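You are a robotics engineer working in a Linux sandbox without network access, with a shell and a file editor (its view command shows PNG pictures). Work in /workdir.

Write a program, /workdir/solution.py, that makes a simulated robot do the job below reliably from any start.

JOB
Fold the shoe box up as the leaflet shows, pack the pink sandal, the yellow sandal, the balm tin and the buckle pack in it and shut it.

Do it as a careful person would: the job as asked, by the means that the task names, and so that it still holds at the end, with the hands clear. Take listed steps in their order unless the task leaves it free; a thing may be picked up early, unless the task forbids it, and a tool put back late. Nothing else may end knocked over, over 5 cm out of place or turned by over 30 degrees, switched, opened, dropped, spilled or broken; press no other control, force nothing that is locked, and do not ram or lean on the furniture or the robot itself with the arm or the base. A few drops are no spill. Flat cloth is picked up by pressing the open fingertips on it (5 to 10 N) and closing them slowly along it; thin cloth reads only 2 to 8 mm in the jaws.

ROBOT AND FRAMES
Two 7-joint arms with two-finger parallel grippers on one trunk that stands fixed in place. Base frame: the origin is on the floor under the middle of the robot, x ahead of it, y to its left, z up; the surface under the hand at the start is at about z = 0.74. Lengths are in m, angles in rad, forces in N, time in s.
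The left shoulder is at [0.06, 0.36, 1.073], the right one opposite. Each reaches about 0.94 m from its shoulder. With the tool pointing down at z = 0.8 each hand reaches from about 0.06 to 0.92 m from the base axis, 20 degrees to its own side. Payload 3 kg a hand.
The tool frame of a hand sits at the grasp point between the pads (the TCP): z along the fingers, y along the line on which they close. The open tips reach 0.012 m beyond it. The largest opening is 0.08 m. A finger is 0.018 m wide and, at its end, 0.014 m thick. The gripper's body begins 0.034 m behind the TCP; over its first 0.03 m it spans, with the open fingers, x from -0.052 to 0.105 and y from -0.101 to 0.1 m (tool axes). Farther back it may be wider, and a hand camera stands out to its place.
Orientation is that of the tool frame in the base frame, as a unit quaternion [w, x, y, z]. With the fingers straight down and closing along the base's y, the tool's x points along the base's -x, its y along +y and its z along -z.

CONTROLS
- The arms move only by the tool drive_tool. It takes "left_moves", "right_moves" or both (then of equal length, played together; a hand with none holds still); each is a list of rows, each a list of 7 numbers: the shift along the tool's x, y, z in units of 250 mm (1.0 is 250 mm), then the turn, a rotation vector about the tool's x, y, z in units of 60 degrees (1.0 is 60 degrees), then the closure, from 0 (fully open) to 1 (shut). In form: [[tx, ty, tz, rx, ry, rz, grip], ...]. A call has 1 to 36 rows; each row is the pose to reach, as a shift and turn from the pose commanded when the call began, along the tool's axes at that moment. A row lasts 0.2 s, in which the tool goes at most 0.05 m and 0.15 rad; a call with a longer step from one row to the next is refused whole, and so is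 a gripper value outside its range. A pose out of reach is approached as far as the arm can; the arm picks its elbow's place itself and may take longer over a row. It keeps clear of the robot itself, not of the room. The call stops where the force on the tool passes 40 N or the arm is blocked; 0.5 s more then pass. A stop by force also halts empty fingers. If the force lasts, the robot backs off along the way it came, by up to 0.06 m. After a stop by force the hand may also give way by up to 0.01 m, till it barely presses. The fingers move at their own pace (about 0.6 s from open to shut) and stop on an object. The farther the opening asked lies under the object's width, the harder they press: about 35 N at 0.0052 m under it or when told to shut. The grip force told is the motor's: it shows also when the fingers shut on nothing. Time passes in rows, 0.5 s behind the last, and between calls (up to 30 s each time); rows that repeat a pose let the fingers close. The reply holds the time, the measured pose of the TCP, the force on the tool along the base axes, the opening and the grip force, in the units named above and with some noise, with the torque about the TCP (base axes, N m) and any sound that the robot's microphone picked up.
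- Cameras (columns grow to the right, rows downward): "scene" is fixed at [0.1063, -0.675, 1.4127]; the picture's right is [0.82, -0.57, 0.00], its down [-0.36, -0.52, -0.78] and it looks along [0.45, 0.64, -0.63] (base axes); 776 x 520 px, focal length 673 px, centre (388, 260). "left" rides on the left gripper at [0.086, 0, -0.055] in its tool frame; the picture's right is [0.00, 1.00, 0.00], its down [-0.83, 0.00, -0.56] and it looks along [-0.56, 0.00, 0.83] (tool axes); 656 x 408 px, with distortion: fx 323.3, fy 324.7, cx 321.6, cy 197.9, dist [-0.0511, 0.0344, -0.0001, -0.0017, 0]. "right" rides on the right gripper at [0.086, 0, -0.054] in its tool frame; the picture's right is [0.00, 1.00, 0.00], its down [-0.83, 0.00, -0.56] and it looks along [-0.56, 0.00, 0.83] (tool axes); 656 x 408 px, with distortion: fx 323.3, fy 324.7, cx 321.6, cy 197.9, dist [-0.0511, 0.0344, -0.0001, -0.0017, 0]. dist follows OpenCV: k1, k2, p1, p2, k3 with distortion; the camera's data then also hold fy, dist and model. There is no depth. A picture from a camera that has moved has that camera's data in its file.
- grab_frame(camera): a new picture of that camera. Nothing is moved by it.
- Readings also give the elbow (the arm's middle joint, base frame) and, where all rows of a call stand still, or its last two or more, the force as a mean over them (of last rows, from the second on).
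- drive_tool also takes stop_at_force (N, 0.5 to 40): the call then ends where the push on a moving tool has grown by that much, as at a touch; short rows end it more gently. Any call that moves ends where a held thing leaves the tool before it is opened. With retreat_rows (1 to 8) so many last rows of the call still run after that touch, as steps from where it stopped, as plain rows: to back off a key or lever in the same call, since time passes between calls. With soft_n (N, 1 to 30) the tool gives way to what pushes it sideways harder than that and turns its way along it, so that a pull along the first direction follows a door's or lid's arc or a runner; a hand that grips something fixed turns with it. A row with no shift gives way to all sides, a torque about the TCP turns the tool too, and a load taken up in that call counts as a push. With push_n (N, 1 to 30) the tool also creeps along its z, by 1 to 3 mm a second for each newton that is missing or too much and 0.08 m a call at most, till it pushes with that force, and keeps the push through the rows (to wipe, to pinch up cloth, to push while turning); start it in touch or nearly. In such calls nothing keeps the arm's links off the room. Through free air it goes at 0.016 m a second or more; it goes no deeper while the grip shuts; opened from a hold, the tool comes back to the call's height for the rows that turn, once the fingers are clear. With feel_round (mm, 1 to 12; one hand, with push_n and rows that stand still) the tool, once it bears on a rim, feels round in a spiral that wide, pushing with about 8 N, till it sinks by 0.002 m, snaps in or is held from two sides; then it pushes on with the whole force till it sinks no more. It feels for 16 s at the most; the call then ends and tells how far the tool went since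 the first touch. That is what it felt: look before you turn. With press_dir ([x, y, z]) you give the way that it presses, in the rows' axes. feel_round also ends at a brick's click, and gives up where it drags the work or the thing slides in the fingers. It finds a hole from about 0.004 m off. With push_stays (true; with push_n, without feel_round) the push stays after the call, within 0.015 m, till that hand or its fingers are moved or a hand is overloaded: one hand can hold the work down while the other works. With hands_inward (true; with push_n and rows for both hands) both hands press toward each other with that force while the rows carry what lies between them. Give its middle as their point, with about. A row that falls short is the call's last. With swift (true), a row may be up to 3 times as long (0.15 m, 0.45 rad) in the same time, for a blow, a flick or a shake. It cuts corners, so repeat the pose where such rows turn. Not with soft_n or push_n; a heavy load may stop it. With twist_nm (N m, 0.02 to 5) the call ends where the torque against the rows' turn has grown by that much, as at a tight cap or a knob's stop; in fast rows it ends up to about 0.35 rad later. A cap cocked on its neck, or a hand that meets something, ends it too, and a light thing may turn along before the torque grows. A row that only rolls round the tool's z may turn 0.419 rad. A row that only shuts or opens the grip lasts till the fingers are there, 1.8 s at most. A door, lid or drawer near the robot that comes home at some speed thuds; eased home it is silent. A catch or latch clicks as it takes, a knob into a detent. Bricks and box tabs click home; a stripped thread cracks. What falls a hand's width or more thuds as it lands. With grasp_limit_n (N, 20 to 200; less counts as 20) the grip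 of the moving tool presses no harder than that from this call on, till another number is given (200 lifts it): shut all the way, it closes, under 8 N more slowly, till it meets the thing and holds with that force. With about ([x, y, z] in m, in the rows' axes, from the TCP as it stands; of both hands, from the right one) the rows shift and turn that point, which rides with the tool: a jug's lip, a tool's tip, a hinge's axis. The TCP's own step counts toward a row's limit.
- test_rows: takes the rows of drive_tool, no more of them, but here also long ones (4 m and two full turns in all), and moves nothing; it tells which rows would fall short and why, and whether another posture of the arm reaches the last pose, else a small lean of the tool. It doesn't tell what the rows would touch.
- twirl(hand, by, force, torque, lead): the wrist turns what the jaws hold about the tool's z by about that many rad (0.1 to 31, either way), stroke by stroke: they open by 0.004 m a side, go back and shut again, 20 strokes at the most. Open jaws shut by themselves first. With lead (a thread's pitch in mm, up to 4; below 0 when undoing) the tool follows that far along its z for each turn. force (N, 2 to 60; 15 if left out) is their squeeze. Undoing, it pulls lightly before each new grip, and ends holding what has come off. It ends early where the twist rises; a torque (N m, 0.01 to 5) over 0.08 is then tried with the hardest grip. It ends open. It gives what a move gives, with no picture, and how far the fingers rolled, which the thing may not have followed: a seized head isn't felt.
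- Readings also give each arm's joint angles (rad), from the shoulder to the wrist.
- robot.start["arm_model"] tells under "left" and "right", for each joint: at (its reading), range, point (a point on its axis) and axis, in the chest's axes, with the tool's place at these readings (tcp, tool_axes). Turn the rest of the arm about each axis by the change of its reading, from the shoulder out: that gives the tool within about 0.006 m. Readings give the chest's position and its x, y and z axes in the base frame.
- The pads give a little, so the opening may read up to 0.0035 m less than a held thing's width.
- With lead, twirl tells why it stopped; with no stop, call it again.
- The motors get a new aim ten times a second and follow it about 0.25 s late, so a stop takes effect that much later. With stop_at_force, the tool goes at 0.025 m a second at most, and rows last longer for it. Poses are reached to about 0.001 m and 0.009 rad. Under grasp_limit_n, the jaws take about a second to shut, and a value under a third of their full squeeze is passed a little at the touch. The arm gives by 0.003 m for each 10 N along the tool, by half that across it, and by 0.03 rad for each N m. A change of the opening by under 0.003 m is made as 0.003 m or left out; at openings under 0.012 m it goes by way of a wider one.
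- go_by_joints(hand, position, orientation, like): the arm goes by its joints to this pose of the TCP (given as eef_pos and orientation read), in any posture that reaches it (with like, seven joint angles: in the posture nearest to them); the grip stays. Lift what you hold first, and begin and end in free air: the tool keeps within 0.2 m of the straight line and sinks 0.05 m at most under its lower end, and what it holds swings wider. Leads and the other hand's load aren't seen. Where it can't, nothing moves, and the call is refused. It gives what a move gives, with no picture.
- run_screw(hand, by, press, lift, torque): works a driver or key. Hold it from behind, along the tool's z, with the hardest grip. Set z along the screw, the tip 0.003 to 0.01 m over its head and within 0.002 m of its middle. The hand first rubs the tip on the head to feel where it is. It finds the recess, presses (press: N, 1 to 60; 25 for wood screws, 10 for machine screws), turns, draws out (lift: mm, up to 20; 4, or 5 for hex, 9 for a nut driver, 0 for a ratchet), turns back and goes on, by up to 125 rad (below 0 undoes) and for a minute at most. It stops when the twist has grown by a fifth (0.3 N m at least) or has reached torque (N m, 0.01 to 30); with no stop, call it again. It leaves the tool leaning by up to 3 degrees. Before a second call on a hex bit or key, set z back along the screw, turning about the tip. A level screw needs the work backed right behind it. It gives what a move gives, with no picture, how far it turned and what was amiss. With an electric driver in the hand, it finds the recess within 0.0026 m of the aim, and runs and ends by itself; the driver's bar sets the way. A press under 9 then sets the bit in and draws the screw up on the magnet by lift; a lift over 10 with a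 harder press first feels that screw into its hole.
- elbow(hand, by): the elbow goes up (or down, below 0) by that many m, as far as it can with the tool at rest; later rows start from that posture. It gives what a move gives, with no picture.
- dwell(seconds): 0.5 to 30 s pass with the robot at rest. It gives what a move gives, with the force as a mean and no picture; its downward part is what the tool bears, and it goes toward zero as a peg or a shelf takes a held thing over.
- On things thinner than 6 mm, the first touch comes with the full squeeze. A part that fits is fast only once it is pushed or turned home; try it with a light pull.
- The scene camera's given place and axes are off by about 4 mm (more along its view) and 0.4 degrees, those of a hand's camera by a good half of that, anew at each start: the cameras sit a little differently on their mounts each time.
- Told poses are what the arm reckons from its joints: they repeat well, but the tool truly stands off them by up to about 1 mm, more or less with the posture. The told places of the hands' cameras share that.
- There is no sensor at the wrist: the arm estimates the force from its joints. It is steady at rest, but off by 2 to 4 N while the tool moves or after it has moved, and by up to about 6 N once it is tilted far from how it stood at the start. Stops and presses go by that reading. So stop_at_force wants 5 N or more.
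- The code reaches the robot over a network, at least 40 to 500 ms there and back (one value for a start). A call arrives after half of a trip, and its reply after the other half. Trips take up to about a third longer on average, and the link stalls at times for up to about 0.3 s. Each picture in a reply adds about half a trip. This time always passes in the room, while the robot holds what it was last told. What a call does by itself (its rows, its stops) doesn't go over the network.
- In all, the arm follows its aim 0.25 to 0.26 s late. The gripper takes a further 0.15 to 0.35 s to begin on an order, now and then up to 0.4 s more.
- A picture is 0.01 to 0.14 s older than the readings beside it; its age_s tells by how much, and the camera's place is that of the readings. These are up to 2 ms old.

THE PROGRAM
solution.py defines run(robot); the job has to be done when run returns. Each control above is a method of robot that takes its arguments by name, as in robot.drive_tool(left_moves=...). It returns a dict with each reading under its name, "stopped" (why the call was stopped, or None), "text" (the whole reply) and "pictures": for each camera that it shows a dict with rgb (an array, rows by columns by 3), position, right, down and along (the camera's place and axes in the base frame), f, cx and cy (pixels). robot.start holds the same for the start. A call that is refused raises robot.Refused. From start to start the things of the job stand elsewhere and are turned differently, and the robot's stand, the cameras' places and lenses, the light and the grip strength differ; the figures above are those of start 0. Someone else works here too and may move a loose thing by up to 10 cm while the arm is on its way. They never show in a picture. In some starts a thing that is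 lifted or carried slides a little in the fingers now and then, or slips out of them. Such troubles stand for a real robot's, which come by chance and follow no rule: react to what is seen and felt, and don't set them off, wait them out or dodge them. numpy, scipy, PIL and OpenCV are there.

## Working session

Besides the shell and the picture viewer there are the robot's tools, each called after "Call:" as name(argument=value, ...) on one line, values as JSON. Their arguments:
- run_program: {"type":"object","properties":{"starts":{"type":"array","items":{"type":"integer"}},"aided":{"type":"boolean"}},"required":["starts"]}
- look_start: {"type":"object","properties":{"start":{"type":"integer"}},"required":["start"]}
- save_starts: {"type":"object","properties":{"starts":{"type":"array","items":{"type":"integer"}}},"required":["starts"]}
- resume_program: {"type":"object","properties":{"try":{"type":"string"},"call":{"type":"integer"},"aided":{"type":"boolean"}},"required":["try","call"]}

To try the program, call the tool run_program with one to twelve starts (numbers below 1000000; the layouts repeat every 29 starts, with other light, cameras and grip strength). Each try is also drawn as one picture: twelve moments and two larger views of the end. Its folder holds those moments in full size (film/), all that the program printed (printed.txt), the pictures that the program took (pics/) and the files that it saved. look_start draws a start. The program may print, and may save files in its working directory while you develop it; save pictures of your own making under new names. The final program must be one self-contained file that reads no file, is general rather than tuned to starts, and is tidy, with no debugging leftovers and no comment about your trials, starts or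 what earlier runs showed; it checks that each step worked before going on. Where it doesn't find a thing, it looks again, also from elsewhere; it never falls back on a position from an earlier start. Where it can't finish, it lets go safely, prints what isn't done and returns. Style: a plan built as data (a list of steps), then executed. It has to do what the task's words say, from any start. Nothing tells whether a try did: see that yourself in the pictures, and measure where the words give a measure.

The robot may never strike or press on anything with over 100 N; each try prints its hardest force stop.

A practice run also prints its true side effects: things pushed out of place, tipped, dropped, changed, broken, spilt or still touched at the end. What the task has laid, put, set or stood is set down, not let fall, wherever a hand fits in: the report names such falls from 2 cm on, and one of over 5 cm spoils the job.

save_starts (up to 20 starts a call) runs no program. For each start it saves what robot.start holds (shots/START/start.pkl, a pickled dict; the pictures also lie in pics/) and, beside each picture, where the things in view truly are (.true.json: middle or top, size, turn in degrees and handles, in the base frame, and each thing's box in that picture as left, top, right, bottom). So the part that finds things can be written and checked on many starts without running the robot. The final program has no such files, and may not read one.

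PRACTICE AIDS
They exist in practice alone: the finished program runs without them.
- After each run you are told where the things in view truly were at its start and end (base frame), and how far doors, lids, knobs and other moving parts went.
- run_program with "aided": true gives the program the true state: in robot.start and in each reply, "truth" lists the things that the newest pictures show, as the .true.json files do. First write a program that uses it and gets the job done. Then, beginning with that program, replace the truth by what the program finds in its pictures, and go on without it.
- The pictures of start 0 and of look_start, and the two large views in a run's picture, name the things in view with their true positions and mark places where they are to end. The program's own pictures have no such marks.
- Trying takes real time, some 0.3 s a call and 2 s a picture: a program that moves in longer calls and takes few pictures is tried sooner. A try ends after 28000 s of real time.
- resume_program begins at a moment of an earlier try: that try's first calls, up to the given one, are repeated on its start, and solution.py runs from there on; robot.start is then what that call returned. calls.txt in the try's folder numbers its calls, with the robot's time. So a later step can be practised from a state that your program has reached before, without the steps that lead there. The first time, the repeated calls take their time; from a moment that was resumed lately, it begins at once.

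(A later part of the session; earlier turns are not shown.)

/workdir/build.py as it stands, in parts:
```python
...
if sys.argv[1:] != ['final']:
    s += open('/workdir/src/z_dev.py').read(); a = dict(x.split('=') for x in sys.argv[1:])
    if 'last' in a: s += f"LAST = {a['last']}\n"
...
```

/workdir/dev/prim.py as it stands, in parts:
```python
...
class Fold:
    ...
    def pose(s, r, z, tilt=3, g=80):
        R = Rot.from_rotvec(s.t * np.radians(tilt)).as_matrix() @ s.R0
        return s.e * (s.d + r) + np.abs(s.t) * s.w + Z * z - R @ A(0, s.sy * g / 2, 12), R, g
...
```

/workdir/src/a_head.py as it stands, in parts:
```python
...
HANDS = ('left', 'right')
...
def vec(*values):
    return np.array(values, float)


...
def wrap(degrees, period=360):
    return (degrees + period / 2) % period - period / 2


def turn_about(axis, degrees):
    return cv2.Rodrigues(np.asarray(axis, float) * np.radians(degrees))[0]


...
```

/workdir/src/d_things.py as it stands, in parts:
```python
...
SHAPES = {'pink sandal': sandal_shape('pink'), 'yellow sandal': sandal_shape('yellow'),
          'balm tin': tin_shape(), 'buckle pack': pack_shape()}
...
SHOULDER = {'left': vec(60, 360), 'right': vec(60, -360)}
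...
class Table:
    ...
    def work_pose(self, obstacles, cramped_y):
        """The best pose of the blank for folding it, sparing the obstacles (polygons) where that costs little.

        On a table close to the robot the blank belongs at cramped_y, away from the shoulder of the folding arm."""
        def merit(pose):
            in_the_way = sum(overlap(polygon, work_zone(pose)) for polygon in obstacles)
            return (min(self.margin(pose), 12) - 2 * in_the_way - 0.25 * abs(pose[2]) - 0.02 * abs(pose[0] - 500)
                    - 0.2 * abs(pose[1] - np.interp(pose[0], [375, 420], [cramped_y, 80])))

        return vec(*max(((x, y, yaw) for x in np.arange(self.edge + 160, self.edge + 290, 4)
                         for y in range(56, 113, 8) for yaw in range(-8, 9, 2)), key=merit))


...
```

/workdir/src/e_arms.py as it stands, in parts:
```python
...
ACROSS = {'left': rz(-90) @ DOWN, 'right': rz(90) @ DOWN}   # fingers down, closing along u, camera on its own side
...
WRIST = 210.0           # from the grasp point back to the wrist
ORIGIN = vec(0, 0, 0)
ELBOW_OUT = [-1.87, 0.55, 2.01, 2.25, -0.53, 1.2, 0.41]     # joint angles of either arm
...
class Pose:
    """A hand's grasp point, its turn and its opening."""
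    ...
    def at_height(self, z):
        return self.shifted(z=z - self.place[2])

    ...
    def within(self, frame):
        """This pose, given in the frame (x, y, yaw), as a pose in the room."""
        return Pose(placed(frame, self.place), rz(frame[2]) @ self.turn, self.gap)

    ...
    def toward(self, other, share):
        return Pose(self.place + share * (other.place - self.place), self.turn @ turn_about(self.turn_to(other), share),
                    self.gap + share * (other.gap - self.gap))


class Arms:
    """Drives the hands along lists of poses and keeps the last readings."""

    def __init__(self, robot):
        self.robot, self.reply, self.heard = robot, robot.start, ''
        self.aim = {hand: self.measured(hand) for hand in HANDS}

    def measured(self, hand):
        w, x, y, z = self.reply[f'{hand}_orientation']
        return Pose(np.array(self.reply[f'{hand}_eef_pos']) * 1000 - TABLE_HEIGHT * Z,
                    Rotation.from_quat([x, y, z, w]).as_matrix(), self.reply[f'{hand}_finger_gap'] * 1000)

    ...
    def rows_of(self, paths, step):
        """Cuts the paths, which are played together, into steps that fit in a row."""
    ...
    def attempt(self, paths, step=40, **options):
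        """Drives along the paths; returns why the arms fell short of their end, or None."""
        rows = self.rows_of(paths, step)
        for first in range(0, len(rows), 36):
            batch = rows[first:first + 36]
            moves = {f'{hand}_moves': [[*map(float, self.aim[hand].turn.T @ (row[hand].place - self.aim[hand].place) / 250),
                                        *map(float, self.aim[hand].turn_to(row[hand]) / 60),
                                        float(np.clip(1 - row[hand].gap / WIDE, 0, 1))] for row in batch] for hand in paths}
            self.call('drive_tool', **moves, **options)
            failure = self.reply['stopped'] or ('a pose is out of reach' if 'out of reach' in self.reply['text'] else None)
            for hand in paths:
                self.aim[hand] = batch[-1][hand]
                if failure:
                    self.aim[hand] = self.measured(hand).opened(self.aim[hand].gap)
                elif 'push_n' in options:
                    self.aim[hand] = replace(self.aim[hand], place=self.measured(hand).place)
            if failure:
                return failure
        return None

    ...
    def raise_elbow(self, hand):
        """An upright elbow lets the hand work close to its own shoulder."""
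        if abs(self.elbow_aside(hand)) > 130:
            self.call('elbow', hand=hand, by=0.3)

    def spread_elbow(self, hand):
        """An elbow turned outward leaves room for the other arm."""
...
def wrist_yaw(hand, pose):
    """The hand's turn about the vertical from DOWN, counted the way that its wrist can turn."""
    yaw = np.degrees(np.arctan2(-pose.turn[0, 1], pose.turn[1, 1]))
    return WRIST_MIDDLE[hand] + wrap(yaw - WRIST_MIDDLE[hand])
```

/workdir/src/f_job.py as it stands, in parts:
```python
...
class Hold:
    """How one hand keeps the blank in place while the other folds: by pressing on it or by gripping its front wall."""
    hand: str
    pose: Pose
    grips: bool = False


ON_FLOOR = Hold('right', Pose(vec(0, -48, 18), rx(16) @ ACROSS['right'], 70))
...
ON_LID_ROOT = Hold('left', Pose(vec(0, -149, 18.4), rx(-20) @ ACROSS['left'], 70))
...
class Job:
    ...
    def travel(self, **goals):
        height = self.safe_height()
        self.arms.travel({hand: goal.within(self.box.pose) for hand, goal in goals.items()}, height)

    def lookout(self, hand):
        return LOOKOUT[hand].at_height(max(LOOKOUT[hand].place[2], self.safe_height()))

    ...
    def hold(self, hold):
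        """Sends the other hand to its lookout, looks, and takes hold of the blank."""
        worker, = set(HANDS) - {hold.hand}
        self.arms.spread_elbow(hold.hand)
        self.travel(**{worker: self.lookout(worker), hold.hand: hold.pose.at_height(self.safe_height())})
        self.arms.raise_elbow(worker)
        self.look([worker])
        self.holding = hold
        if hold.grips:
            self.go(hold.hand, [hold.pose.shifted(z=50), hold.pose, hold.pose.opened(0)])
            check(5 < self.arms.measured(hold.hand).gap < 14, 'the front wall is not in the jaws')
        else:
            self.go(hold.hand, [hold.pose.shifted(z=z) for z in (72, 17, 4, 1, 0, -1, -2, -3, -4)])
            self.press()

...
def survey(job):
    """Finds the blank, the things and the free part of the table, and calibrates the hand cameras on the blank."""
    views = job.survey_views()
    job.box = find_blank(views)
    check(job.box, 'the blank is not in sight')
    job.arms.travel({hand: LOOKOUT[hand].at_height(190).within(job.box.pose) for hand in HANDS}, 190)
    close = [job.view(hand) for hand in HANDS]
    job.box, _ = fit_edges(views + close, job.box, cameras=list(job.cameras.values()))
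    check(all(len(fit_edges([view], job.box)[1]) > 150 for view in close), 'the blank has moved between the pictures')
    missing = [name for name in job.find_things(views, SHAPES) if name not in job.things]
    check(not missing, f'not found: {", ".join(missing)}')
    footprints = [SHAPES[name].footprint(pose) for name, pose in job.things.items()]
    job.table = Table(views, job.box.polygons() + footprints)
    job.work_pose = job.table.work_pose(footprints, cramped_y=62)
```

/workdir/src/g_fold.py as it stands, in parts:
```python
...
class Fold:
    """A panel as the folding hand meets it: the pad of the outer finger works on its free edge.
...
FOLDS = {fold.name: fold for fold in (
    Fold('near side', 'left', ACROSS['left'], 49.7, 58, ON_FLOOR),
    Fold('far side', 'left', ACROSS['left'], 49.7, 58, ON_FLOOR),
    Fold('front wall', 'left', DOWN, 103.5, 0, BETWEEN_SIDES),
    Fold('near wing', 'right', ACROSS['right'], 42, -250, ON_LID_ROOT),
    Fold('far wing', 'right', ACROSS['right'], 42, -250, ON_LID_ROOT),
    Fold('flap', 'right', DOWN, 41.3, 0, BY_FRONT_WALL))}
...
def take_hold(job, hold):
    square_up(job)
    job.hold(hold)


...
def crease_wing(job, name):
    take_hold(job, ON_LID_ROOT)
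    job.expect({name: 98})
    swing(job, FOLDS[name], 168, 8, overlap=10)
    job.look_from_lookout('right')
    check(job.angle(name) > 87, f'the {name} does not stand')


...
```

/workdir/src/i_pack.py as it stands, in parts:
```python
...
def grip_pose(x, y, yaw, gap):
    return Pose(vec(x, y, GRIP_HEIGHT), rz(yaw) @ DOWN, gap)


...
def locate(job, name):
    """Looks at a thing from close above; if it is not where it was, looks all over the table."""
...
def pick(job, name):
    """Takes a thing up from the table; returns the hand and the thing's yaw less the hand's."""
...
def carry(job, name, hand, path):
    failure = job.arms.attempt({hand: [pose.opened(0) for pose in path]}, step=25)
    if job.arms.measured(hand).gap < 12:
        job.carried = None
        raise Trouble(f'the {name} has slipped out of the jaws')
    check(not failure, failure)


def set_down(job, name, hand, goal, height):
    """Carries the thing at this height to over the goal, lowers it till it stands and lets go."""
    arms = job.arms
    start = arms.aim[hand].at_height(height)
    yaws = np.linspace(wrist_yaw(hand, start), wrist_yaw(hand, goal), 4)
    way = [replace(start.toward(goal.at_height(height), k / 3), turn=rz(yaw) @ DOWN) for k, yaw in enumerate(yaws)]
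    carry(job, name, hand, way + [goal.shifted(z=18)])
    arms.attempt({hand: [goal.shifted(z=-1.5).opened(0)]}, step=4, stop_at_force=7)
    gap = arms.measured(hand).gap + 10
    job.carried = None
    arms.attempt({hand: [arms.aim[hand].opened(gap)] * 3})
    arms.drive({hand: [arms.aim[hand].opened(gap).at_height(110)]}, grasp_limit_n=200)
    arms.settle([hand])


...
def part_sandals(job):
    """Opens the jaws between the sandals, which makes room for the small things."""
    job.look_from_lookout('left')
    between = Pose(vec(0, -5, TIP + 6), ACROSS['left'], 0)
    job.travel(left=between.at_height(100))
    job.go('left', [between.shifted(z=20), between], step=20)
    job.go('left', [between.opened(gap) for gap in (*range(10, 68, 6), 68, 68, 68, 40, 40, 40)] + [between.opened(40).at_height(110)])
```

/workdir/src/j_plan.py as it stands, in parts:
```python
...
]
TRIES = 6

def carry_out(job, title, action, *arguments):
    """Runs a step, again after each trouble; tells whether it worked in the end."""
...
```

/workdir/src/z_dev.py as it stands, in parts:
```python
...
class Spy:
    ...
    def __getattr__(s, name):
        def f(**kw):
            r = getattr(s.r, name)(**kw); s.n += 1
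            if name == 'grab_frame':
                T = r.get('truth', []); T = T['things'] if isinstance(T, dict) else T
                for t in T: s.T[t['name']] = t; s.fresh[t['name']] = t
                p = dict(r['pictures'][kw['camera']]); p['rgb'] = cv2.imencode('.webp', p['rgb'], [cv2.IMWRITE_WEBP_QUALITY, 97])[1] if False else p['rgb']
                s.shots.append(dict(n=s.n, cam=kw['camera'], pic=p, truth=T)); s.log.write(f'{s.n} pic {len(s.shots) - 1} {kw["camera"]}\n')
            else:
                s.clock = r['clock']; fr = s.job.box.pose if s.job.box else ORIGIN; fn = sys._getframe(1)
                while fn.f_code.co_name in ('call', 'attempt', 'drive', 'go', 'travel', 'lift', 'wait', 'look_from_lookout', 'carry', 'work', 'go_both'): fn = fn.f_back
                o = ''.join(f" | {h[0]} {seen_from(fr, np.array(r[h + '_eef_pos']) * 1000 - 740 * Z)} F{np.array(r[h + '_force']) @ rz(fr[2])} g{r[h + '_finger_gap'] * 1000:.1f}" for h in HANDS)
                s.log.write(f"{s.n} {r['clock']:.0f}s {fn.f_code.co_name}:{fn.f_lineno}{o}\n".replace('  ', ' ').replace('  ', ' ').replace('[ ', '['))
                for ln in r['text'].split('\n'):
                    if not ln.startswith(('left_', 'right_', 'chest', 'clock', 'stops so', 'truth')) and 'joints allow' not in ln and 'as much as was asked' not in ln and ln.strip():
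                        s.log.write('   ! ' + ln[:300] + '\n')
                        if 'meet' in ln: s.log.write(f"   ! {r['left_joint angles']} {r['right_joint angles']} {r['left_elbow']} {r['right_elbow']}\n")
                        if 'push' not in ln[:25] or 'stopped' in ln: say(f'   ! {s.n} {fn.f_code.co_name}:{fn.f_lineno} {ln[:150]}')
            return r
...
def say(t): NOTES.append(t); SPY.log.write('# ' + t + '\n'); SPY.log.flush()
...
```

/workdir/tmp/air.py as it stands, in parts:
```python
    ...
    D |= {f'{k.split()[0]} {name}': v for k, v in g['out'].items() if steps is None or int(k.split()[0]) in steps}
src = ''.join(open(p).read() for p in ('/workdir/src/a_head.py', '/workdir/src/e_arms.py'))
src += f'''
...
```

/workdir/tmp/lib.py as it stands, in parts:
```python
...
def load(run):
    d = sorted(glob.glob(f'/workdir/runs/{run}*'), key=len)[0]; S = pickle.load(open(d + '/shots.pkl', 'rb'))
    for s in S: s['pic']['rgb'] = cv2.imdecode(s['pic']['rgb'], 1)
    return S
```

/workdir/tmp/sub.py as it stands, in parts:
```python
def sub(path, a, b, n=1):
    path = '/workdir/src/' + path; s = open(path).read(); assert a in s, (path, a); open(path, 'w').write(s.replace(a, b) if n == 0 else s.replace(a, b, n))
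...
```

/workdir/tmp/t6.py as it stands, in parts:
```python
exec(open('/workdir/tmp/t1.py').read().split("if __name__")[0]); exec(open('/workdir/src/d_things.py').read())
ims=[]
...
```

```bash
cd /workdir; cat > tmp/kin.py <<'E'
import pickle, numpy as np
from scipy.spatial.transform import Rotation as R
from scipy.optimize import least_squares
_st = pickle.load(open('/workdir/shots/0/start.pkl', 'rb')); np.set_printoptions(precision=2, suppress=True, linewidth=200)
def fk(h, q):
    M = _st['arm_model'][h]; Rm, t = np.eye(3), np.zeros(3); pts = []; ax = []
    for a, at, p, v in zip(M['axis'], M['at'], M['point'], q):
        r = R.from_rotvec(np.array(a) * (v - at)).as_matrix(); p = np.array(p); pts.append(Rm @ p + t); ax.append(Rm @ a)
        Rm, t = Rm @ r, t + Rm @ (p - r @ p)
    off = np.array((0, 0, 1.073 - .74))
    return (Rm @ np.array(M['tcp']) + t + off) * 1000, Rm @ np.array(M['tool_axes']).T, (np.array(pts) + off) * 1000, np.array(ax)
RANGE = {h: np.array(_st['arm_model'][h]['range']) for h in ('left', 'right')}
if __name__ == '__main__':
    print(RANGE['left'].T)
    for l, r in [([-0.079, 0.902, 0.738, 2.145, -1.206, 0.251, 0.01], [-2.396, -0.569, 2.84, 2.264, 0.466, 0.403, -1.534]), ([-0.03, 0.785, 0.714, 2.128, -0.747, 0.26, -0.37], [-2.194, -0.529, 2.56, 2.161, 0.522, 0.641, -1.593]),
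                 ([1.672, -0.145, -1.251, 3.033, -0.74, 0.208, -0.492], [-0.143, 0.496, 0.483, 2.616, -1.286, 0.099, 0.07])]:
        for h, q in (('left', l), ('right', r)):
            p, T, pts, ax = fk(h, q); print(h, p.round(), 'elbow', pts[3].round(), 'j5', pts[4].round(), 'j6', pts[5].round(), 'j7', pts[6].round(), 'ax6', ax[5])
E
python3 tmp/kin.py; grep -h -E "^[0-9]+ .*(hold:870|spread_elbow|raise_elbow)" runs/081_start0/log.txt | cut -c1-60 | tail -12; python3 - <<'E'
import pickle
st = pickle.load(open('/workdir/shots/0/start.pkl', 'rb')); print([k for k in st]); print({k:v for k,v in st['arm_model'].items() if k not in ('left','right')}, list(st['arm_model']['left']))
E
```

```text
[[-2.86 -1.73 -2.86  0.1  -2.86 -0.58 -3.65]
 [ 2.86  1.73  2.86  3.04  2.86  3.12  2.08]]
left [429. -68.  17.] elbow [349. 327. 481.] j5 [428.  86. 182.] j6 [428.  86. 182.] j7 [428. -34. 111.] ax6 [1. 0. 0.]
right [ 534. -166.   14.] elbow [ 251. -218.  557.] j5 [ 454. -170.  224.] j6 [ 454. -170.  224.] j7 [ 538. -166.  114.] ax6 [-0.05  1.    0.  ]
left [473. -72.  54.] elbow [329. 314. 512.] j5 [440.  75. 221.] j6 [440.  75. 221.] j7 [472. -38. 148.] ax6 [ 0.93  0.35 -0.12]
right [ 576. -172.   80.] elbow [ 225. -209.  571.] j5 [ 498. -171.  292.] j6 [ 498. -171.  292.] j7 [ 581. -173.  180.] ax6 [0.01 1.   0.  ]
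left [283. 188.  79.] elbow [140. 372. 649.] j5 [247. 268. 286.] j6 [247. 268. 286.] j7 [283. 188. 179.] ax6 [0.91 0.41 0.  ]
right [ 365. -125.   16.] elbow [ 278. -353.  576.] j5 [ 362. -241.  209.] j6 [ 362. -241.  209.] j7 [ 364. -139.  115.] ax6 [-1.    0.01 -0.01]
298 612s hold:870 | l [-2.3 -149.7 111.1] F[0. -0.1 -0.7] g7
299 613s raise_elbow:735 | l [-2.3 -149.2 111.1] F[0.1 -0.7 
323 653s hold:870 | l [-5. -148.4 109.2] F[-0.5 -1. -0.7] g7
324 654s hold:870 | l [-0.1 -148.7 108.5] F[-1.9 -1.9 -0.8] 
341 688s hold:870 | l [-0.2 -150.1 101.3] F[-0. -1.7 -2. ] g
342 690s hold:870 | l [0.2 -149.4 109.6] F[-0.2 -2. -1.9] g7
357 718s hold:870 | l [-0.2 -149.1 110.8] F[-0.2 -0.4 -0.8] 
372 749s hold:870 | l [0.4 -148.5 110.5] F[-1.1 0.1 0.5] g70
387 778s hold:870 | l [1.4 -148.7 109.7] F[0.8 -0. -0.4] g70
402 808s hold:870 | l [-0.7 77.5 109.8] F[0. 1.8 -0.2] g40.0
411 823s hold:870 | l [-0.1 -149.2 110.1] F[-0.5 -1.1 -1.4] 
426 852s hold:870 | l [-0.6 -148.8 111. ] F[-0.5 -0.5 0.4] g
['stopped', 'text', 'clock', 'left_eef_pos', 'left_orientation', 'left_force', 'left_moment', 'left_finger_gap', 'left_gripper_force', 'left_joint angles', 'left_elbow', 'right_eef_pos', 'right_orientation', 'right_force', 'right_moment', 'right_finger_gap', 'right_gripper_force', 'right_joint angles', 'right_elbow', 'chest position', 'chest axes', 'pictures', 'arm_model']
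{} ['at', 'range', 'point', 'axis', 'slides', 'tcp', 'tool_axes']
```

```bash
cd /workdir/tmp; cat > x3.py <<'E'
from sub import *
sub('e_arms.py', '''class Arms:
''', '''def uncramped(hand, pose):
    """The pose, leaned outward about the grasp point if the wrist would come closer to the shoulder than it can."""
    wrist = pose.place - WRIST * pose.turn[:, 2] - vec(*SHOULDER[hand], SHOULDER_HEIGHT)
    distance = np.hypot(*wrist[:2])
    lacking = WRIST_OFFSET + np.sqrt(max(FOLDED_ARM ** 2 - wrist[2] ** 2, 0)) - distance
    return replace(pose, turn=turn_about(np.cross(Z, wrist) / distance, np.degrees(max(lacking, 0) / WRIST)) @ pose.turn)


class Arms:
''')
sub('e_arms.py', "ORIGIN = vec", """WRIST_OFFSET = 88.0     # from the wrist to the forearm's end
FOLDED_ARM = 216.0      # the least distance from the shoulder to the forearm's end
SHOULDER_HEIGHT = 333.0
ORIGIN = vec""")
sub('e_arms.py', """        rows = self.rows_of(paths, step)
""", """        rows = self.rows_of(paths, step)
        rows = self.rows_of({hand: [uncramped(hand, row[hand]) for row in rows] for hand in paths}, step)
""")
sub('f_job.py', "    grips: bool = False\n", "    grips: bool = False\n    crowded: bool = False   # the folding arm, too, has to turn its elbow out of the way\n")
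sub('f_job.py', "        self.arms.spread_elbow(hold.hand)\n", "        for hand in HANDS if hold.crowded else [hold.hand]:\n            self.arms.spread_elbow(hand)\n")
sub('f_job.py', "        self.arms.raise_elbow(worker)\n", "        if not hold.crowded:\n            self.arms.raise_elbow(worker)\n")
sub('g_fold.py', "Fold('far wing', 'right', ACROSS['right'], 42, -250, ON_LID_ROOT)", "Fold('far wing', 'right', ACROSS['right'], 42, -250, replace(ON_LID_ROOT, crowded=True))")
sub('g_fold.py', "    take_hold(job, ON_LID_ROOT)\n", "    take_hold(job, FOLDS[name].hold)\n")
sub('i_pack.py', "gap + 10\n", "gap + 7\n")
sub('i_pack.py', "(*range(10, 68, 6), 68, 68, 68, 40, 40, 40)", "(*range(10, 60, 6), 60, 60, 60, 40, 40, 40)")
sub('f_job.py', "cramped_y=62", "cramped_y=52")
sub('d_things.py', "for y in range(56, 113, 8)", "for y in range(48, 113, 8)")
sub('z_dev.py', "if 'push' not in ln[:25] or 'stopped' in ln:", "if ('push' not in ln[:25] or 'stopped' in ln) and 'elbow' not in fn.f_code.co_name:")
E
python3 x3.py; cat > ex_pick.py <<'E'
def AFTER(job):
    def where(name, tag):
        t = SPY.T.get(name)
        if t: say(f"   {tag} {name} est {job.things[name]} true {np.array(t['centre']) * 1000 - 740 * Z} yaw {t['yaw']} tilt {t.get('tilt')}")
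    def shuffle(job, name):
        hand, twist = pick(job, name); where(name, f'picked gap {job.arms.measured(hand).gap:.1f} {SPY.n}')
        home = grip_pose(*job.things[name][:2], job.things[name][2] - twist, 0)
        carry(job, name, hand, [job.arms.aim[hand].at_height(105), Pose(vec(0, 0, 105), ACROSS[hand], 0).within(job.box.pose).toward(home.at_height(105), 0.4)])
        SPY.grab_frame(camera=hand); t = SPY.T.get(name); m = job.arms.measured(hand)
        say(f"   in hand {len(SPY.shots) - 1}: {(np.array(t['centre']) * 1000 - 740 * Z - m.place) @ m.turn} yaw {wrap(t['yaw'] - wrist_yaw(hand, m)):.0f} tilt {t.get('tilt')} gap {m.gap:.1f}")
        set_down(job, name, hand, home, 105)
        locate(job, name); where(name, 'put')
        job.travel(**{hand: job.lookout(hand)})
    for name in SHAPES:
        say(f'P {name} @{SPY.n}'); carry_out(job, 'shuffle', shuffle, name)
E
cd ..; sed -i 's/^TRIES = 6/TRIES = 6/' src/j_plan.py; ./build.py last=2 extra=tmp/ex_pick.py
```

```text
(no output)
```

Call:
run_program(starts=[5,15,12,3,9,26,23,22,7,4,20,24], aided=true)

```text
start 5: the program ran to its end; ended at 271 s after 130 calls; force stops 0; side effects: none; picture: runs/082_start5/film.png
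truly, at the start (base frame, m): shoe box middle [0.437, 0.092, 0.741], turned 151.0 degrees; pink sandal middle [0.351, 0.378, 0.76], turned 91.0 degrees; shoe box inside top [0.436, 0.09, 0.743], turned 151.0 degrees; yellow sandal middle [0.302, -0.383, 0.76], turned 53.0 degrees; balm tin middle [0.429, 0.372, 0.75], turned 76.0 degrees; buckle pack middle [0.476, -0.248, 0.751], turned -82.0 degrees; box leaflet middle [0.771, -0.071, 0.873], turned -98.0 degrees; shoe box left back ear middle [0.501, -0.064, 0.741], turned to 0.0 degrees (shut 90.0, open 0.0); shoe box inner wall middle [0.514, 0.234, 0.741], turned to -0.0 degrees (shut 90.0, open 0.0); shoe box left lid wing middle [0.442, -0.151, 0.741], turned to 0.0 degrees (shut 90.0, open 0.0); shoe box wall top middle [0.501, 0.21, 0.741], turned to -0.0 degrees (shut 90.0, open 0.0); shoe box left side middle [0.552, 0.029, 0.741], turned to 0.0 degrees (shut 90.0, open 0.0); shoe box front wall middle [0.488, 0.185, 0.741], turned to -0.0 degrees (shut 90.0, open 0.0); shoe box left front ear middle [0.603, 0.123, 0.741], turned to -0.0 degrees (shut 90.0, open 0.0); shoe box right front ear middle [0.373, 0.249, 0.741], turned to -0.0 degrees (shut 90.0, open 0.0); shoe box back wall middle [0.386, -0.001, 0.741], turned to -0.0 degrees (shut 90.0, open 0.0)
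truly, at the end (base frame, m): shoe box middle [0.475, 0.083, 0.742], turned 174.0 degrees; pink sandal middle [0.347, 0.379, 0.76], turned 91.0 degrees; shoe box inside top [0.475, 0.081, 0.743], turned 174.0 degrees; yellow sandal middle [0.293, -0.375, 0.76], turned 50.0 degrees; balm tin middle [0.428, 0.37, 0.75], turned 76.0 degrees; shoe box inner wall middle [0.492, 0.243, 0.742], turned to -0.0 degrees (shut 90.0, open 0.0); shoe box lid flap middle [0.443, -0.22, 0.742], turned to -0.0 degrees (shut 90.0, open 0.0); shoe box wall top middle [0.489, 0.216, 0.742], turned to -0.0 degrees (shut 90.0, open 0.0); shoe box front wall middle [0.486, 0.188, 0.742], turned to 0.0 degrees (shut 90.0, open 0.0); shoe box lid middle [0.453, -0.124, 0.742], turned to 0.0 degrees (shut 90.0, open 0.0); shoe box right lid wing middle [0.333, -0.114, 0.742], turned to 0.0 degrees (shut 90.0, open 0.0); shoe box left lid wing middle [0.573, -0.139, 0.742], turned to 0.0 degrees (shut 90.0, open 0.0); shoe box left front ear middle [0.617, 0.176, 0.742], turned to 0.0 degrees (shut 90.0, open 0.0); shoe box right front ear middle [0.356, 0.203, 0.742], turned to 0.0 degrees (shut 90.0, open 0.0); shoe box back wall middle [0.464, -0.023, 0.742], turned to -0.0 degrees (shut 90.0, open 0.0); shoe box left side middle [0.606, 0.069, 0.742], turned to 0.0 degrees (shut 90.0, open 0.0)
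truly, parts that move: shoe box left back ear turns from 90 (shut) to 0 (open) degrees: 0 at the start, 0 to 0.1 on the way, 0.1 at the end; shoe box inner wall turns from 90 (shut) to 0 (open) degrees: -0 at the start, -0 to -0 on the way, -0 at the end; shoe box left lid wing turns from 90 (shut) to 0 (open) degrees: 0 at the start, 0 to 0 on the way, 0 at the end; shoe box wall top turns from 90 (shut) to 0 (open) degrees: -0 at the start, -0 to -0 on the way, -0 at the end; shoe box left side turns from 90 (shut) to 0 (open) degrees: 0 at the start, 0 to 0 on the way, 0 at the end; shoe box front wall turns from 90 (shut) to 0 (open) degrees: -0 at the start, -0 to 0.1 on the way, 0 at the end; shoe box left front ear turns from 90 (shut) to 0 (open) degrees: -0 at the start, -0 to -0 on the way, 0 at the end; shoe box right front ear turns from 90 (shut) to 0 (open) degrees: -0 at the start, -0 to -0 on the way, 0 at the end
   put buckle pack est [ 508.9 -317.    96.8] true [ 510. -316.   11.] yaw -84.0 tilt 0 in step 2, 3 troubles, 208s real

start 15: the program ran to its end; ended at 182 s after 102 calls; force stops 0; side effects: none; picture: runs/082_start15/film.png
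truly, at the start (base frame, m): shoe box middle [0.431, 0.125, 0.741], turned -149.0 degrees; pink sandal middle [0.334, 0.388, 0.76], turned 12.0 degrees; shoe box inside top [0.432, 0.124, 0.743], turned -149.0 degrees; yellow sandal middle [0.358, -0.315, 0.76], turned -106.0 degrees; balm tin middle [0.576, 0.348, 0.75], turned 38.0 degrees; buckle pack middle [0.565, -0.357, 0.751], turned -54.0 degrees; shoe box left front ear middle [0.488, 0.285, 0.741], turned to -0.0 degrees (shut 90.0, open 0.0); shoe box left side middle [0.543, 0.193, 0.741], turned to 0.0 degrees (shut 90.0, open 0.0); shoe box lid flap middle [0.589, -0.135, 0.741], turned to 0.0 degrees (shut 90.0, open 0.0); box leaflet middle [0.79, 0.112, 0.873], turned -84.0 degrees; shoe box left back ear middle [0.598, 0.103, 0.741], turned to 0.0 degrees (shut 90.0, open 0.0); shoe box lid middle [0.539, -0.052, 0.741], turned to 0.0 degrees (shut 90.0, open 0.0); shoe box front wall middle [0.376, 0.216, 0.741], turned to -0.0 degrees (shut 90.0, open 0.0); shoe box wall top middle [0.362, 0.24, 0.741], turned to -0.0 degrees (shut 90.0, open 0.0); shoe box inner wall middle [0.347, 0.263, 0.741], turned to -0.0 degrees (shut 90.0, open 0.0); shoe box right lid wing middle [0.437, -0.118, 0.741], turned to 0.0 degrees (shut 90.0, open 0.0)
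truly, at the end (base frame, m): shoe box middle [0.473, 0.081, 0.742], turned 176.0 degrees; pink sandal middle [0.333, 0.39, 0.76], turned 12.0 degrees; shoe box inside top [0.473, 0.08, 0.743], turned 176.0 degrees; yellow sandal middle [0.361, -0.315, 0.76], turned -105.0 degrees; balm tin middle [0.576, 0.348, 0.75], turned 36.0 degrees; shoe box inner wall middle [0.484, 0.243, 0.742], turned to -0.0 degrees (shut 90.0, open 0.0); shoe box lid flap middle [0.451, -0.222, 0.742], turned to -0.0 degrees (shut 90.0, open 0.0); shoe box wall top middle [0.482, 0.215, 0.742], turned to -0.0 degrees (shut 90.0, open 0.0); shoe box front wall middle [0.48, 0.187, 0.742], turned to 0.1 degrees (shut 90.0, open 0.0); shoe box lid middle [0.458, -0.125, 0.742], turned to 0.0 degrees (shut 90.0, open 0.0); shoe box right lid wing middle [0.337, -0.12, 0.742], turned to 0.0 degrees (shut 90.0, open 0.0); shoe box left lid wing middle [0.579, -0.137, 0.742], turned to 0.0 degrees (shut 90.0, open 0.0); shoe box left front ear middle [0.611, 0.18, 0.742], turned to 0.0 degrees (shut 90.0, open 0.0); shoe box right front ear middle [0.349, 0.198, 0.742], turned to 0.0 degrees (shut 90.0, open 0.0); shoe box back wall middle [0.465, -0.025, 0.742], turned to -0.0 degrees (shut 90.0, open 0.0); shoe box left side middle [0.603, 0.072, 0.742], turned to 0.0 degrees (shut 90.0, open 0.0)
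truly, parts that move: shoe box left front ear turns from 90 (shut) to 0 (open) degrees: -0 at the start, -0 to -0 on the way, 0 at the end; shoe box left side turns from 90 (shut) to 0 (open) degrees: 0 at the start, 0 to 0 on the way, 0 at the end; shoe box lid flap turns from 90 (shut) to 0 (open) degrees: 0 at the start, 0 to 0 on the way, -0 at the end; shoe box left back ear turns from 90 (shut) to 0 (open) degrees: 0 at the start, 0 to 0.1 on the way, 0.1 at the end; shoe box lid turns from 90 (shut) to 0 (open) degrees: 0 at the start, 0 to 0.1 on the way, 0 at the end; shoe box front wall turns from 90 (shut) to 0 (open) degrees: -0 at the start, -0 to 0.1 on the way, 0.1 at the end; shoe box wall top turns from 90 (shut) to 0 (open) degrees: -0 at the start, -0 to -0 on the way, -0 at the end; shoe box inner wall turns from 90 (shut) to 0 (open) degrees: -0 at the start, -0 to -0 on the way, -0 at the end
   put buckle pack est [ 556.5 -328.4  139.5] true [ 558. -328.   11.] yaw -43.0 tilt 0 in step 2, 1 troubles, 161s real

start 12: the program ran to its end; ended at 177 s after 102 calls; force stops 0; side effects: none; picture: runs/082_start12/film.png
truly, at the start (base frame, m): shoe box middle [0.494, 0.05, 0.741], turned 174.0 degrees; pink sandal middle [0.487, 0.39, 0.76], turned -45.0 degrees; shoe box inside top [0.494, 0.048, 0.743], turned 174.0 degrees; yellow sandal middle [0.35, -0.331, 0.76], turned -2.0 degrees; balm tin middle [0.364, 0.364, 0.75], turned -43.0 degrees; buckle pack middle [0.523, -0.348, 0.751], turned 74.0 degrees; shoe box inner wall middle [0.512, 0.21, 0.741], turned to -0.0 degrees (shut 90.0, open 0.0); shoe box left lid wing middle [0.591, -0.173, 0.741], turned to 0.0 degrees (shut 90.0, open 0.0); shoe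 box wall top middle [0.509, 0.183, 0.741], turned to -0.0 degrees (shut 90.0, open 0.0); shoe box lid flap middle [0.46, -0.252, 0.741], turned to 0.0 degrees (shut 90.0, open 0.0); shoe box front wall middle [0.506, 0.155, 0.741], turned to -0.0 degrees (shut 90.0, open 0.0); shoe box lid middle [0.471, -0.156, 0.741], turned to 0.0 degrees (shut 90.0, open 0.0); shoe box right front ear middle [0.376, 0.171, 0.741], turned to -0.0 degrees (shut 90.0, open 0.0); shoe box left back ear middle [0.612, -0.07, 0.741], turned to 0.0 degrees (shut 90.0, open 0.0); shoe box left front ear middle [0.636, 0.142, 0.741], turned to -0.0 degrees (shut 90.0, open 0.0); shoe box back wall middle [0.482, -0.056, 0.741], turned to -0.0 degrees (shut 90.0, open 0.0)
truly, at the end (base frame, m): shoe box middle [0.442, 0.082, 0.742], turned -178.0 degrees; pink sandal middle [0.489, 0.393, 0.76], turned -44.0 degrees; shoe box inside top [0.442, 0.081, 0.743], turned -178.0 degrees; yellow sandal middle [0.326, -0.323, 0.76], turned 5.0 degrees; balm tin middle [0.364, 0.364, 0.75], turned -42.0 degrees; buckle pack middle [0.523, -0.349, 0.751], turned 73.0 degrees; shoe box inner wall middle [0.437, 0.244, 0.742], turned to -0.0 degrees (shut 90.0, open 0.0); shoe box lid flap middle [0.453, -0.221, 0.742], turned to -0.0 degrees (shut 90.0, open 0.0); shoe box wall top middle [0.438, 0.216, 0.742], turned to -0.0 degrees (shut 90.0, open 0.0); shoe box front wall middle [0.439, 0.189, 0.742], turned to 0.0 degrees (shut 90.0, open 0.0); shoe box lid middle [0.45, -0.125, 0.742], turned to 0.0 degrees (shut 90.0, open 0.0); shoe box right lid wing middle [0.329, -0.132, 0.742], turned to 0.0 degrees (shut 90.0, open 0.0); shoe box left lid wing middle [0.57, -0.124, 0.742], turned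 to 0.0 degrees (shut 90.0, open 0.0); shoe box left front ear middle [0.569, 0.194, 0.742], turned to 0.0 degrees (shut 90.0, open 0.0); shoe box right front ear middle [0.308, 0.185, 0.742], turned to 0.0 degrees (shut 90.0, open 0.0); shoe box back wall middle [0.446, -0.024, 0.742], turned to -0.0 degrees (shut 90.0, open 0.0)
truly, parts that move: shoe box inner wall turns from 90 (shut) to 0 (open) degrees: -0 at the start, -0 to -0 on the way, -0 at the end; shoe box left lid wing turns from 90 (shut) to 0 (open) degrees: 0 at the start, 0 to 0 on the way, 0 at the end; shoe box wall top turns from 90 (shut) to 0 (open) degrees: -0 at the start, -0 to -0 on the way, -0 at the end; shoe box lid flap turns from 90 (shut) to 0 (open) degrees: 0 at the start, 0 to 0 on the way, -0 at the end; shoe box front wall turns from 90 (shut) to 0 (open) degrees: -0 at the start, -0 to -0 on the way, 0 at the end; shoe box lid turns from 90 (shut) to 0 (open) degrees: 0 at the start, 0 to 0.2 on the way, 0 at the end; shoe box right front ear turns from 90 (shut) to 0 (open) degrees: -0 at the start, -0 to -0 on the way, 0 at the end; shoe box left back ear turns from 90 (shut) to 0 (open) degrees: 0 at the start, 0 to 0.1 on the way, 0.1 at the end
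   put buckle pack est [ 523.1 -347.4  254.2] true [ 523. -349.   11.] yaw 73.0 tilt 0 in step 2, 0 troubles, 155s real

start 3: the program ran to its end; ended at 170 s after 102 calls; force stops 0; side effects: none; picture: runs/082_start3/film.png
truly, at the start (base frame, m): shoe box middle [0.541, 0.088, 0.741], turned -176.0 degrees; pink sandal middle [0.404, 0.426, 0.76], turned -39.0 degrees; shoe box inside top [0.541, 0.086, 0.743], turned -176.0 degrees; yellow sandal middle [0.344, -0.231, 0.76], turned -156.0 degrees; balm tin middle [0.553, 0.425, 0.75], turned -90.0 degrees; buckle pack middle [0.566, -0.348, 0.751], turned 30.0 degrees; shoe box lid flap middle [0.56, -0.216, 0.741], turned to 0.0 degrees (shut 90.0, open 0.0); shoe box lid middle [0.554, -0.119, 0.741], turned to 0.0 degrees (shut 90.0, open 0.0); shoe box left lid wing middle [0.675, -0.115, 0.741], turned to 0.0 degrees (shut 90.0, open 0.0); shoe box inner wall middle [0.531, 0.249, 0.741], turned to -0.0 degrees (shut 90.0, open 0.0); shoe box wall top middle [0.533, 0.221, 0.741], turned to -0.0 degrees (shut 90.0, open 0.0); shoe box front wall middle [0.534, 0.194, 0.741], turned to -0.0 degrees (shut 90.0, open 0.0); shoe box right lid wing middle [0.434, -0.13, 0.741], turned to 0.0 degrees (shut 90.0, open 0.0); shoe box back wall middle [0.548, -0.019, 0.741], turned to -0.0 degrees (shut 90.0, open 0.0); shoe box left front ear middle [0.665, 0.203, 0.741], turned to -0.0 degrees (shut 90.0, open 0.0); shoe box left back ear middle [0.678, -0.01, 0.741], turned to 0.0 degrees (shut 90.0, open 0.0)
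truly, at the end (base frame, m): shoe box middle [0.494, 0.082, 0.742], turned 180.0 degrees; shoe box inside top [0.494, 0.08, 0.743], turned 180.0 degrees; balm tin middle [0.554, 0.426, 0.75], turned -90.0 degrees; shoe box inner wall middle [0.494, 0.243, 0.742], turned to -0.0 degrees (shut 90.0, open 0.0); shoe box lid flap middle [0.494, -0.222, 0.742], turned to -0.0 degrees (shut 90.0, open 0.0); shoe box wall top middle [0.494, 0.216, 0.742], turned to -0.0 degrees (shut 90.0, open 0.0); shoe box front wall middle [0.494, 0.188, 0.742], turned to 0.1 degrees (shut 90.0, open 0.0); shoe box lid middle [0.494, -0.125, 0.742], turned to 0.0 degrees (shut 90.0, open 0.0); shoe box left lid wing middle [0.615, -0.129, 0.742], turned to 0.0 degrees (shut 90.0, open 0.0); shoe box right lid wing middle [0.373, -0.128, 0.742], turned to 0.0 degrees (shut 90.0, open 0.0); shoe box left front ear middle [0.625, 0.189, 0.742], turned to 0.0 degrees (shut 90.0, open 0.0); shoe box right front ear middle [0.363, 0.189, 0.742], turned to 0.0 degrees (shut 90.0, open 0.0); shoe box back wall middle [0.494, -0.024, 0.742], turned to -0.0 degrees (shut 90.0, open 0.0); shoe box left side middle [0.625, 0.082, 0.742], turned to 0.0 degrees (shut 90.0, open 0.0); shoe box right side middle [0.363, 0.082, 0.742], turned to 0.0 degrees (shut 90.0, open 0.0); shoe box left back ear middle [0.625, -0.024, 0.742], turned to 0.1 degrees (shut 90.0, open 0.0)
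truly, parts that move: shoe box lid flap turns from 90 (shut) to 0 (open) degrees: 0 at the start, 0 to 0 on the way, -0 at the end; shoe box lid turns from 90 (shut) to 0 (open) degrees: 0 at the start, 0 to 0 on the way, 0 at the end; shoe box left lid wing turns from 90 (shut) to 0 (open) degrees: 0 at the start, 0 to 0 on the way, 0 at the end; shoe box inner wall turns from 90 (shut) to 0 (open) degrees: -0 at the start, -0 to -0 on the way, -0 at the end; shoe box wall top turns from 90 (shut) to 0 (open) degrees: -0 at the start, -0 to -0 on the way, -0 at the end; shoe box front wall turns from 90 (shut) to 0 (open) degrees: -0 at the start, -0 to 0.1 on the way, 0.1 at the end; shoe box right lid wing turns from 90 (shut) to 0 (open) degrees: 0 at the start, 0 to 0 on the way, 0 at the end; shoe box back wall turns from 90 (shut) to 0 (open) degrees: -0 at the start, -0 to -0 on the way, -0 at the end
   put buckle pack est [ 566.1 -346.2  210.8] true [ 566. -347.   11.] yaw 31.0 tilt 0 in step 2, 0 troubles, 151s real

start 9: the program ran to its end; ended at 184 s after 103 calls; force stops 0; side effects: none; picture: runs/082_start9/film.png
truly, at the start (base frame, m): shoe box middle [0.53, 0.037, 0.742], turned -172.0 degrees; pink sandal middle [0.432, 0.278, 0.76], turned 83.0 degrees; shoe box inside top [0.53, 0.035, 0.743], turned -172.0 degrees; yellow sandal middle [0.364, -0.37, 0.76], turned -143.0 degrees; balm tin middle [0.409, 0.412, 0.75], turned 54.0 degrees; buckle pack middle [0.462, -0.437, 0.751], turned -94.0 degrees; shoe box lid flap middle [0.57, -0.265, 0.741], turned to 0.0 degrees (shut 90.0, open 0.0); shoe box left lid wing middle [0.678, -0.156, 0.742], turned to 0.0 degrees (shut 90.0, open 0.0); shoe box lid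 middle [0.557, -0.169, 0.741], turned to 0.0 degrees (shut 90.0, open 0.0); shoe box inner wall middle [0.509, 0.197, 0.741], turned to 0.0 degrees (shut 90.0, open 0.0); shoe box left back ear middle [0.674, -0.051, 0.742], turned to 0.0 degrees (shut 90.0, open 0.0); shoe box back wall middle [0.544, -0.069, 0.742], turned to -0.0 degrees (shut 90.0, open 0.0); shoe box wall top middle [0.512, 0.17, 0.742], turned to 0.0 degrees (shut 90.0, open 0.0); shoe box front wall middle [0.516, 0.142, 0.742], turned to 0.0 degrees (shut 90.0, open 0.0); shoe box right lid wing middle [0.438, -0.188, 0.741], turned to 0.0 degrees (shut 90.0, open 0.0); shoe box left front ear middle [0.646, 0.16, 0.742], turned to 0.0 degrees (shut 90.0, open 0.0)
truly, at the end (base frame, m): shoe box middle [0.472, 0.083, 0.742], turned -180.0 degrees; pink sandal middle [0.355, 0.324, 0.76], turned -179.0 degrees; shoe box inside top [0.472, 0.081, 0.743], turned -180.0 degrees; yellow sandal middle [0.364, -0.369, 0.76], turned -144.0 degrees; balm tin middle [0.409, 0.412, 0.75], turned 54.0 degrees; buckle pack middle [0.461, -0.436, 0.751], turned -94.0 degrees; shoe box inner wall middle [0.472, 0.244, 0.742], turned to -0.0 degrees (shut 90.0, open 0.0); shoe box wall top middle [0.472, 0.217, 0.742], turned to -0.0 degrees (shut 90.0, open 0.0); shoe box lid flap middle [0.472, -0.221, 0.741], turned to -0.0 degrees (shut 90.0, open 0.0); shoe box front wall middle [0.472, 0.189, 0.742], turned to 0.1 degrees (shut 90.0, open 0.0); shoe box lid middle [0.472, -0.124, 0.742], turned to 0.0 degrees (shut 90.0, open 0.0); shoe box right lid wing middle [0.351, -0.128, 0.742], turned to 0.0 degrees (shut 90.0, open 0.0); shoe box left front ear middle [0.603, 0.19, 0.742], turned to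 0.0 degrees (shut 90.0, open 0.0); shoe box right front ear middle [0.341, 0.19, 0.742], turned to 0.0 degrees (shut 90.0, open 0.0); shoe box left lid wing middle [0.593, -0.127, 0.742], turned to 0.0 degrees (shut 90.0, open 0.0); shoe box back wall middle [0.472, -0.023, 0.742], turned to -0.0 degrees (shut 90.0, open 0.0)
truly, parts that move: shoe box lid flap turns from 90 (shut) to 0 (open) degrees: 0 at the start, 0 to 0 on the way, -0 at the end; shoe box left lid wing turns from 90 (shut) to 0 (open) degrees: 0 at the start, 0 to 0 on the way, 0 at the end; shoe box lid turns from 90 (shut) to 0 (open) degrees: 0 at the start, 0 to 0 on the way, 0 at the end; shoe box inner wall turns from 90 (shut) to 0 (open) degrees: 0 at the start, 0 to 0 on the way, -0 at the end; shoe box left back ear turns from 90 (shut) to 0 (open) degrees: 0 at the start, 0 to 0.1 on the way, 0.1 at the end; shoe box back wall turns from 90 (shut) to 0 (open) degrees: -0 at the start, -0 to -0 on the way, -0 at the end; shoe box wall top turns from 90 (shut) to 0 (open) degrees: 0 at the start, 0 to 0 on the way, -0 at the end; shoe box front wall turns from 90 (shut) to 0 (open) degrees: 0 at the start, 0 to 0.1 on the way, 0.1 at the end
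   put buckle pack est [ 459.5 -435.7   85.5] true [ 461. -436.   11.] yaw -94.0 tilt 0 in step 2, 0 troubles, 168s real

start 26: the program ran to its end; ended at 186 s after 102 calls; force stops 0; side effects: none; picture: runs/082_start26/film.png
truly, at the start (base frame, m): shoe box middle [0.516, -0.081, 0.741], turned 153.0 degrees; pink sandal middle [0.754, 0.349, 0.76], turned -157.0 degrees; shoe box inside top [0.516, -0.082, 0.743], turned 153.0 degrees; yellow sandal middle [0.561, -0.476, 0.76], turned -147.0 degrees; balm tin middle [0.721, 0.181, 0.75], turned -39.0 degrees; buckle pack middle [0.648, -0.329, 0.751], turned -112.0 degrees; shoe box inner wall middle [0.589, 0.064, 0.741], turned to -0.0 degrees (shut 90.0, open 0.0); shoe box wall top middle [0.577, 0.039, 0.741], turned to -0.0 degrees (shut 90.0, open 0.0); shoe box front wall middle [0.564, 0.014, 0.741], turned to -0.0 degrees (shut 90.0, open 0.0); shoe box right front ear middle [0.448, 0.074, 0.741], turned to -0.0 degrees (shut 90.0, open 0.0); shoe box lid middle [0.423, -0.266, 0.741], turned to -0.0 degrees (shut 90.0, open 0.0); shoe box back wall middle [0.469, -0.176, 0.741], turned to -0.0 degrees (shut 90.0, open 0.0); shoe box left lid wing middle [0.53, -0.323, 0.741], turned to 0.0 degrees (shut 90.0, open 0.0); shoe box lid flap middle [0.38, -0.352, 0.741], turned to 0.0 degrees (shut 90.0, open 0.0); shoe box left back ear middle [0.586, -0.234, 0.741], turned to 0.0 degrees (shut 90.0, open 0.0); shoe box right lid wing middle [0.314, -0.214, 0.741], turned to 0.0 degrees (shut 90.0, open 0.0)
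truly, at the end (base frame, m): shoe box middle [0.533, 0.082, 0.742], turned -180.0 degrees; pink sandal middle [0.756, 0.346, 0.76], turned -156.0 degrees; shoe box inside top [0.533, 0.08, 0.743], turned -180.0 degrees; yellow sandal middle [0.563, -0.478, 0.76], turned -147.0 degrees; balm tin middle [0.76, 0.219, 0.75], turned -10.0 degrees; shoe box inner wall middle [0.533, 0.243, 0.742], turned to -0.0 degrees (shut 90.0, open 0.0); shoe box lid flap middle [0.534, -0.222, 0.742], turned to -0.0 degrees (shut 90.0, open 0.0); shoe box wall top middle [0.533, 0.216, 0.742], turned to -0.0 degrees (shut 90.0, open 0.0); shoe box front wall middle [0.533, 0.188, 0.742], turned to 0.0 degrees (shut 90.0, open 0.0); shoe box lid middle [0.534, -0.126, 0.742], turned to 0.0 degrees (shut 90.0, open 0.0); shoe box right lid wing middle [0.413, -0.129, 0.742], turned to -0.0 degrees (shut 90.0, open 0.0); shoe box left lid wing middle [0.655, -0.128, 0.742], turned to 0.0 degrees (shut 90.0, open 0.0); shoe box right front ear middle [0.402, 0.189, 0.742], turned to 0.0 degrees (shut 90.0, open 0.0); shoe box left front ear middle [0.664, 0.19, 0.742], turned to 0.0 degrees (shut 90.0, open 0.0); shoe box back wall middle [0.534, -0.025, 0.742], turned to -0.0 degrees (shut 90.0, open 0.0); shoe box right side middle [0.402, 0.081, 0.742], turned to 0.0 degrees (shut 90.0, open 0.0)
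truly, parts that move: shoe box inner wall turns from 90 (shut) to 0 (open) degrees: -0 at the start, -0 to -0 on the way, -0 at the end; shoe box wall top turns from 90 (shut) to 0 (open) degrees: -0 at the start, -0 to -0 on the way, -0 at the end; shoe box front wall turns from 90 (shut) to 0 (open) degrees: -0 at the start, -0 to -0 on the way, 0 at the end; shoe box right front ear turns from 90 (shut) to 0 (open) degrees: -0 at the start, -0 to -0 on the way, 0 at the end; shoe box lid turns from 90 (shut) to 0 (open) degrees: -0 at the start, -0 to 0.2 on the way, 0 at the end; shoe box back wall turns from 90 (shut) to 0 (open) degrees: -0 at the start, -0 to -0 on the way, -0 at the end; shoe box left lid wing turns from 90 (shut) to 0 (open) degrees: 0 at the start, 0 to 0 on the way, 0 at the end; shoe box lid flap turns from 90 (shut) to 0 (open) degrees: 0 at the start, 0 to 0 on the way, -0 at the end
   put buckle pack est [ 649.3 -332.6   67.5] true [ 650. -330.   11.] yaw -112.0 tilt 0 in step 2, 0 troubles, 164s real

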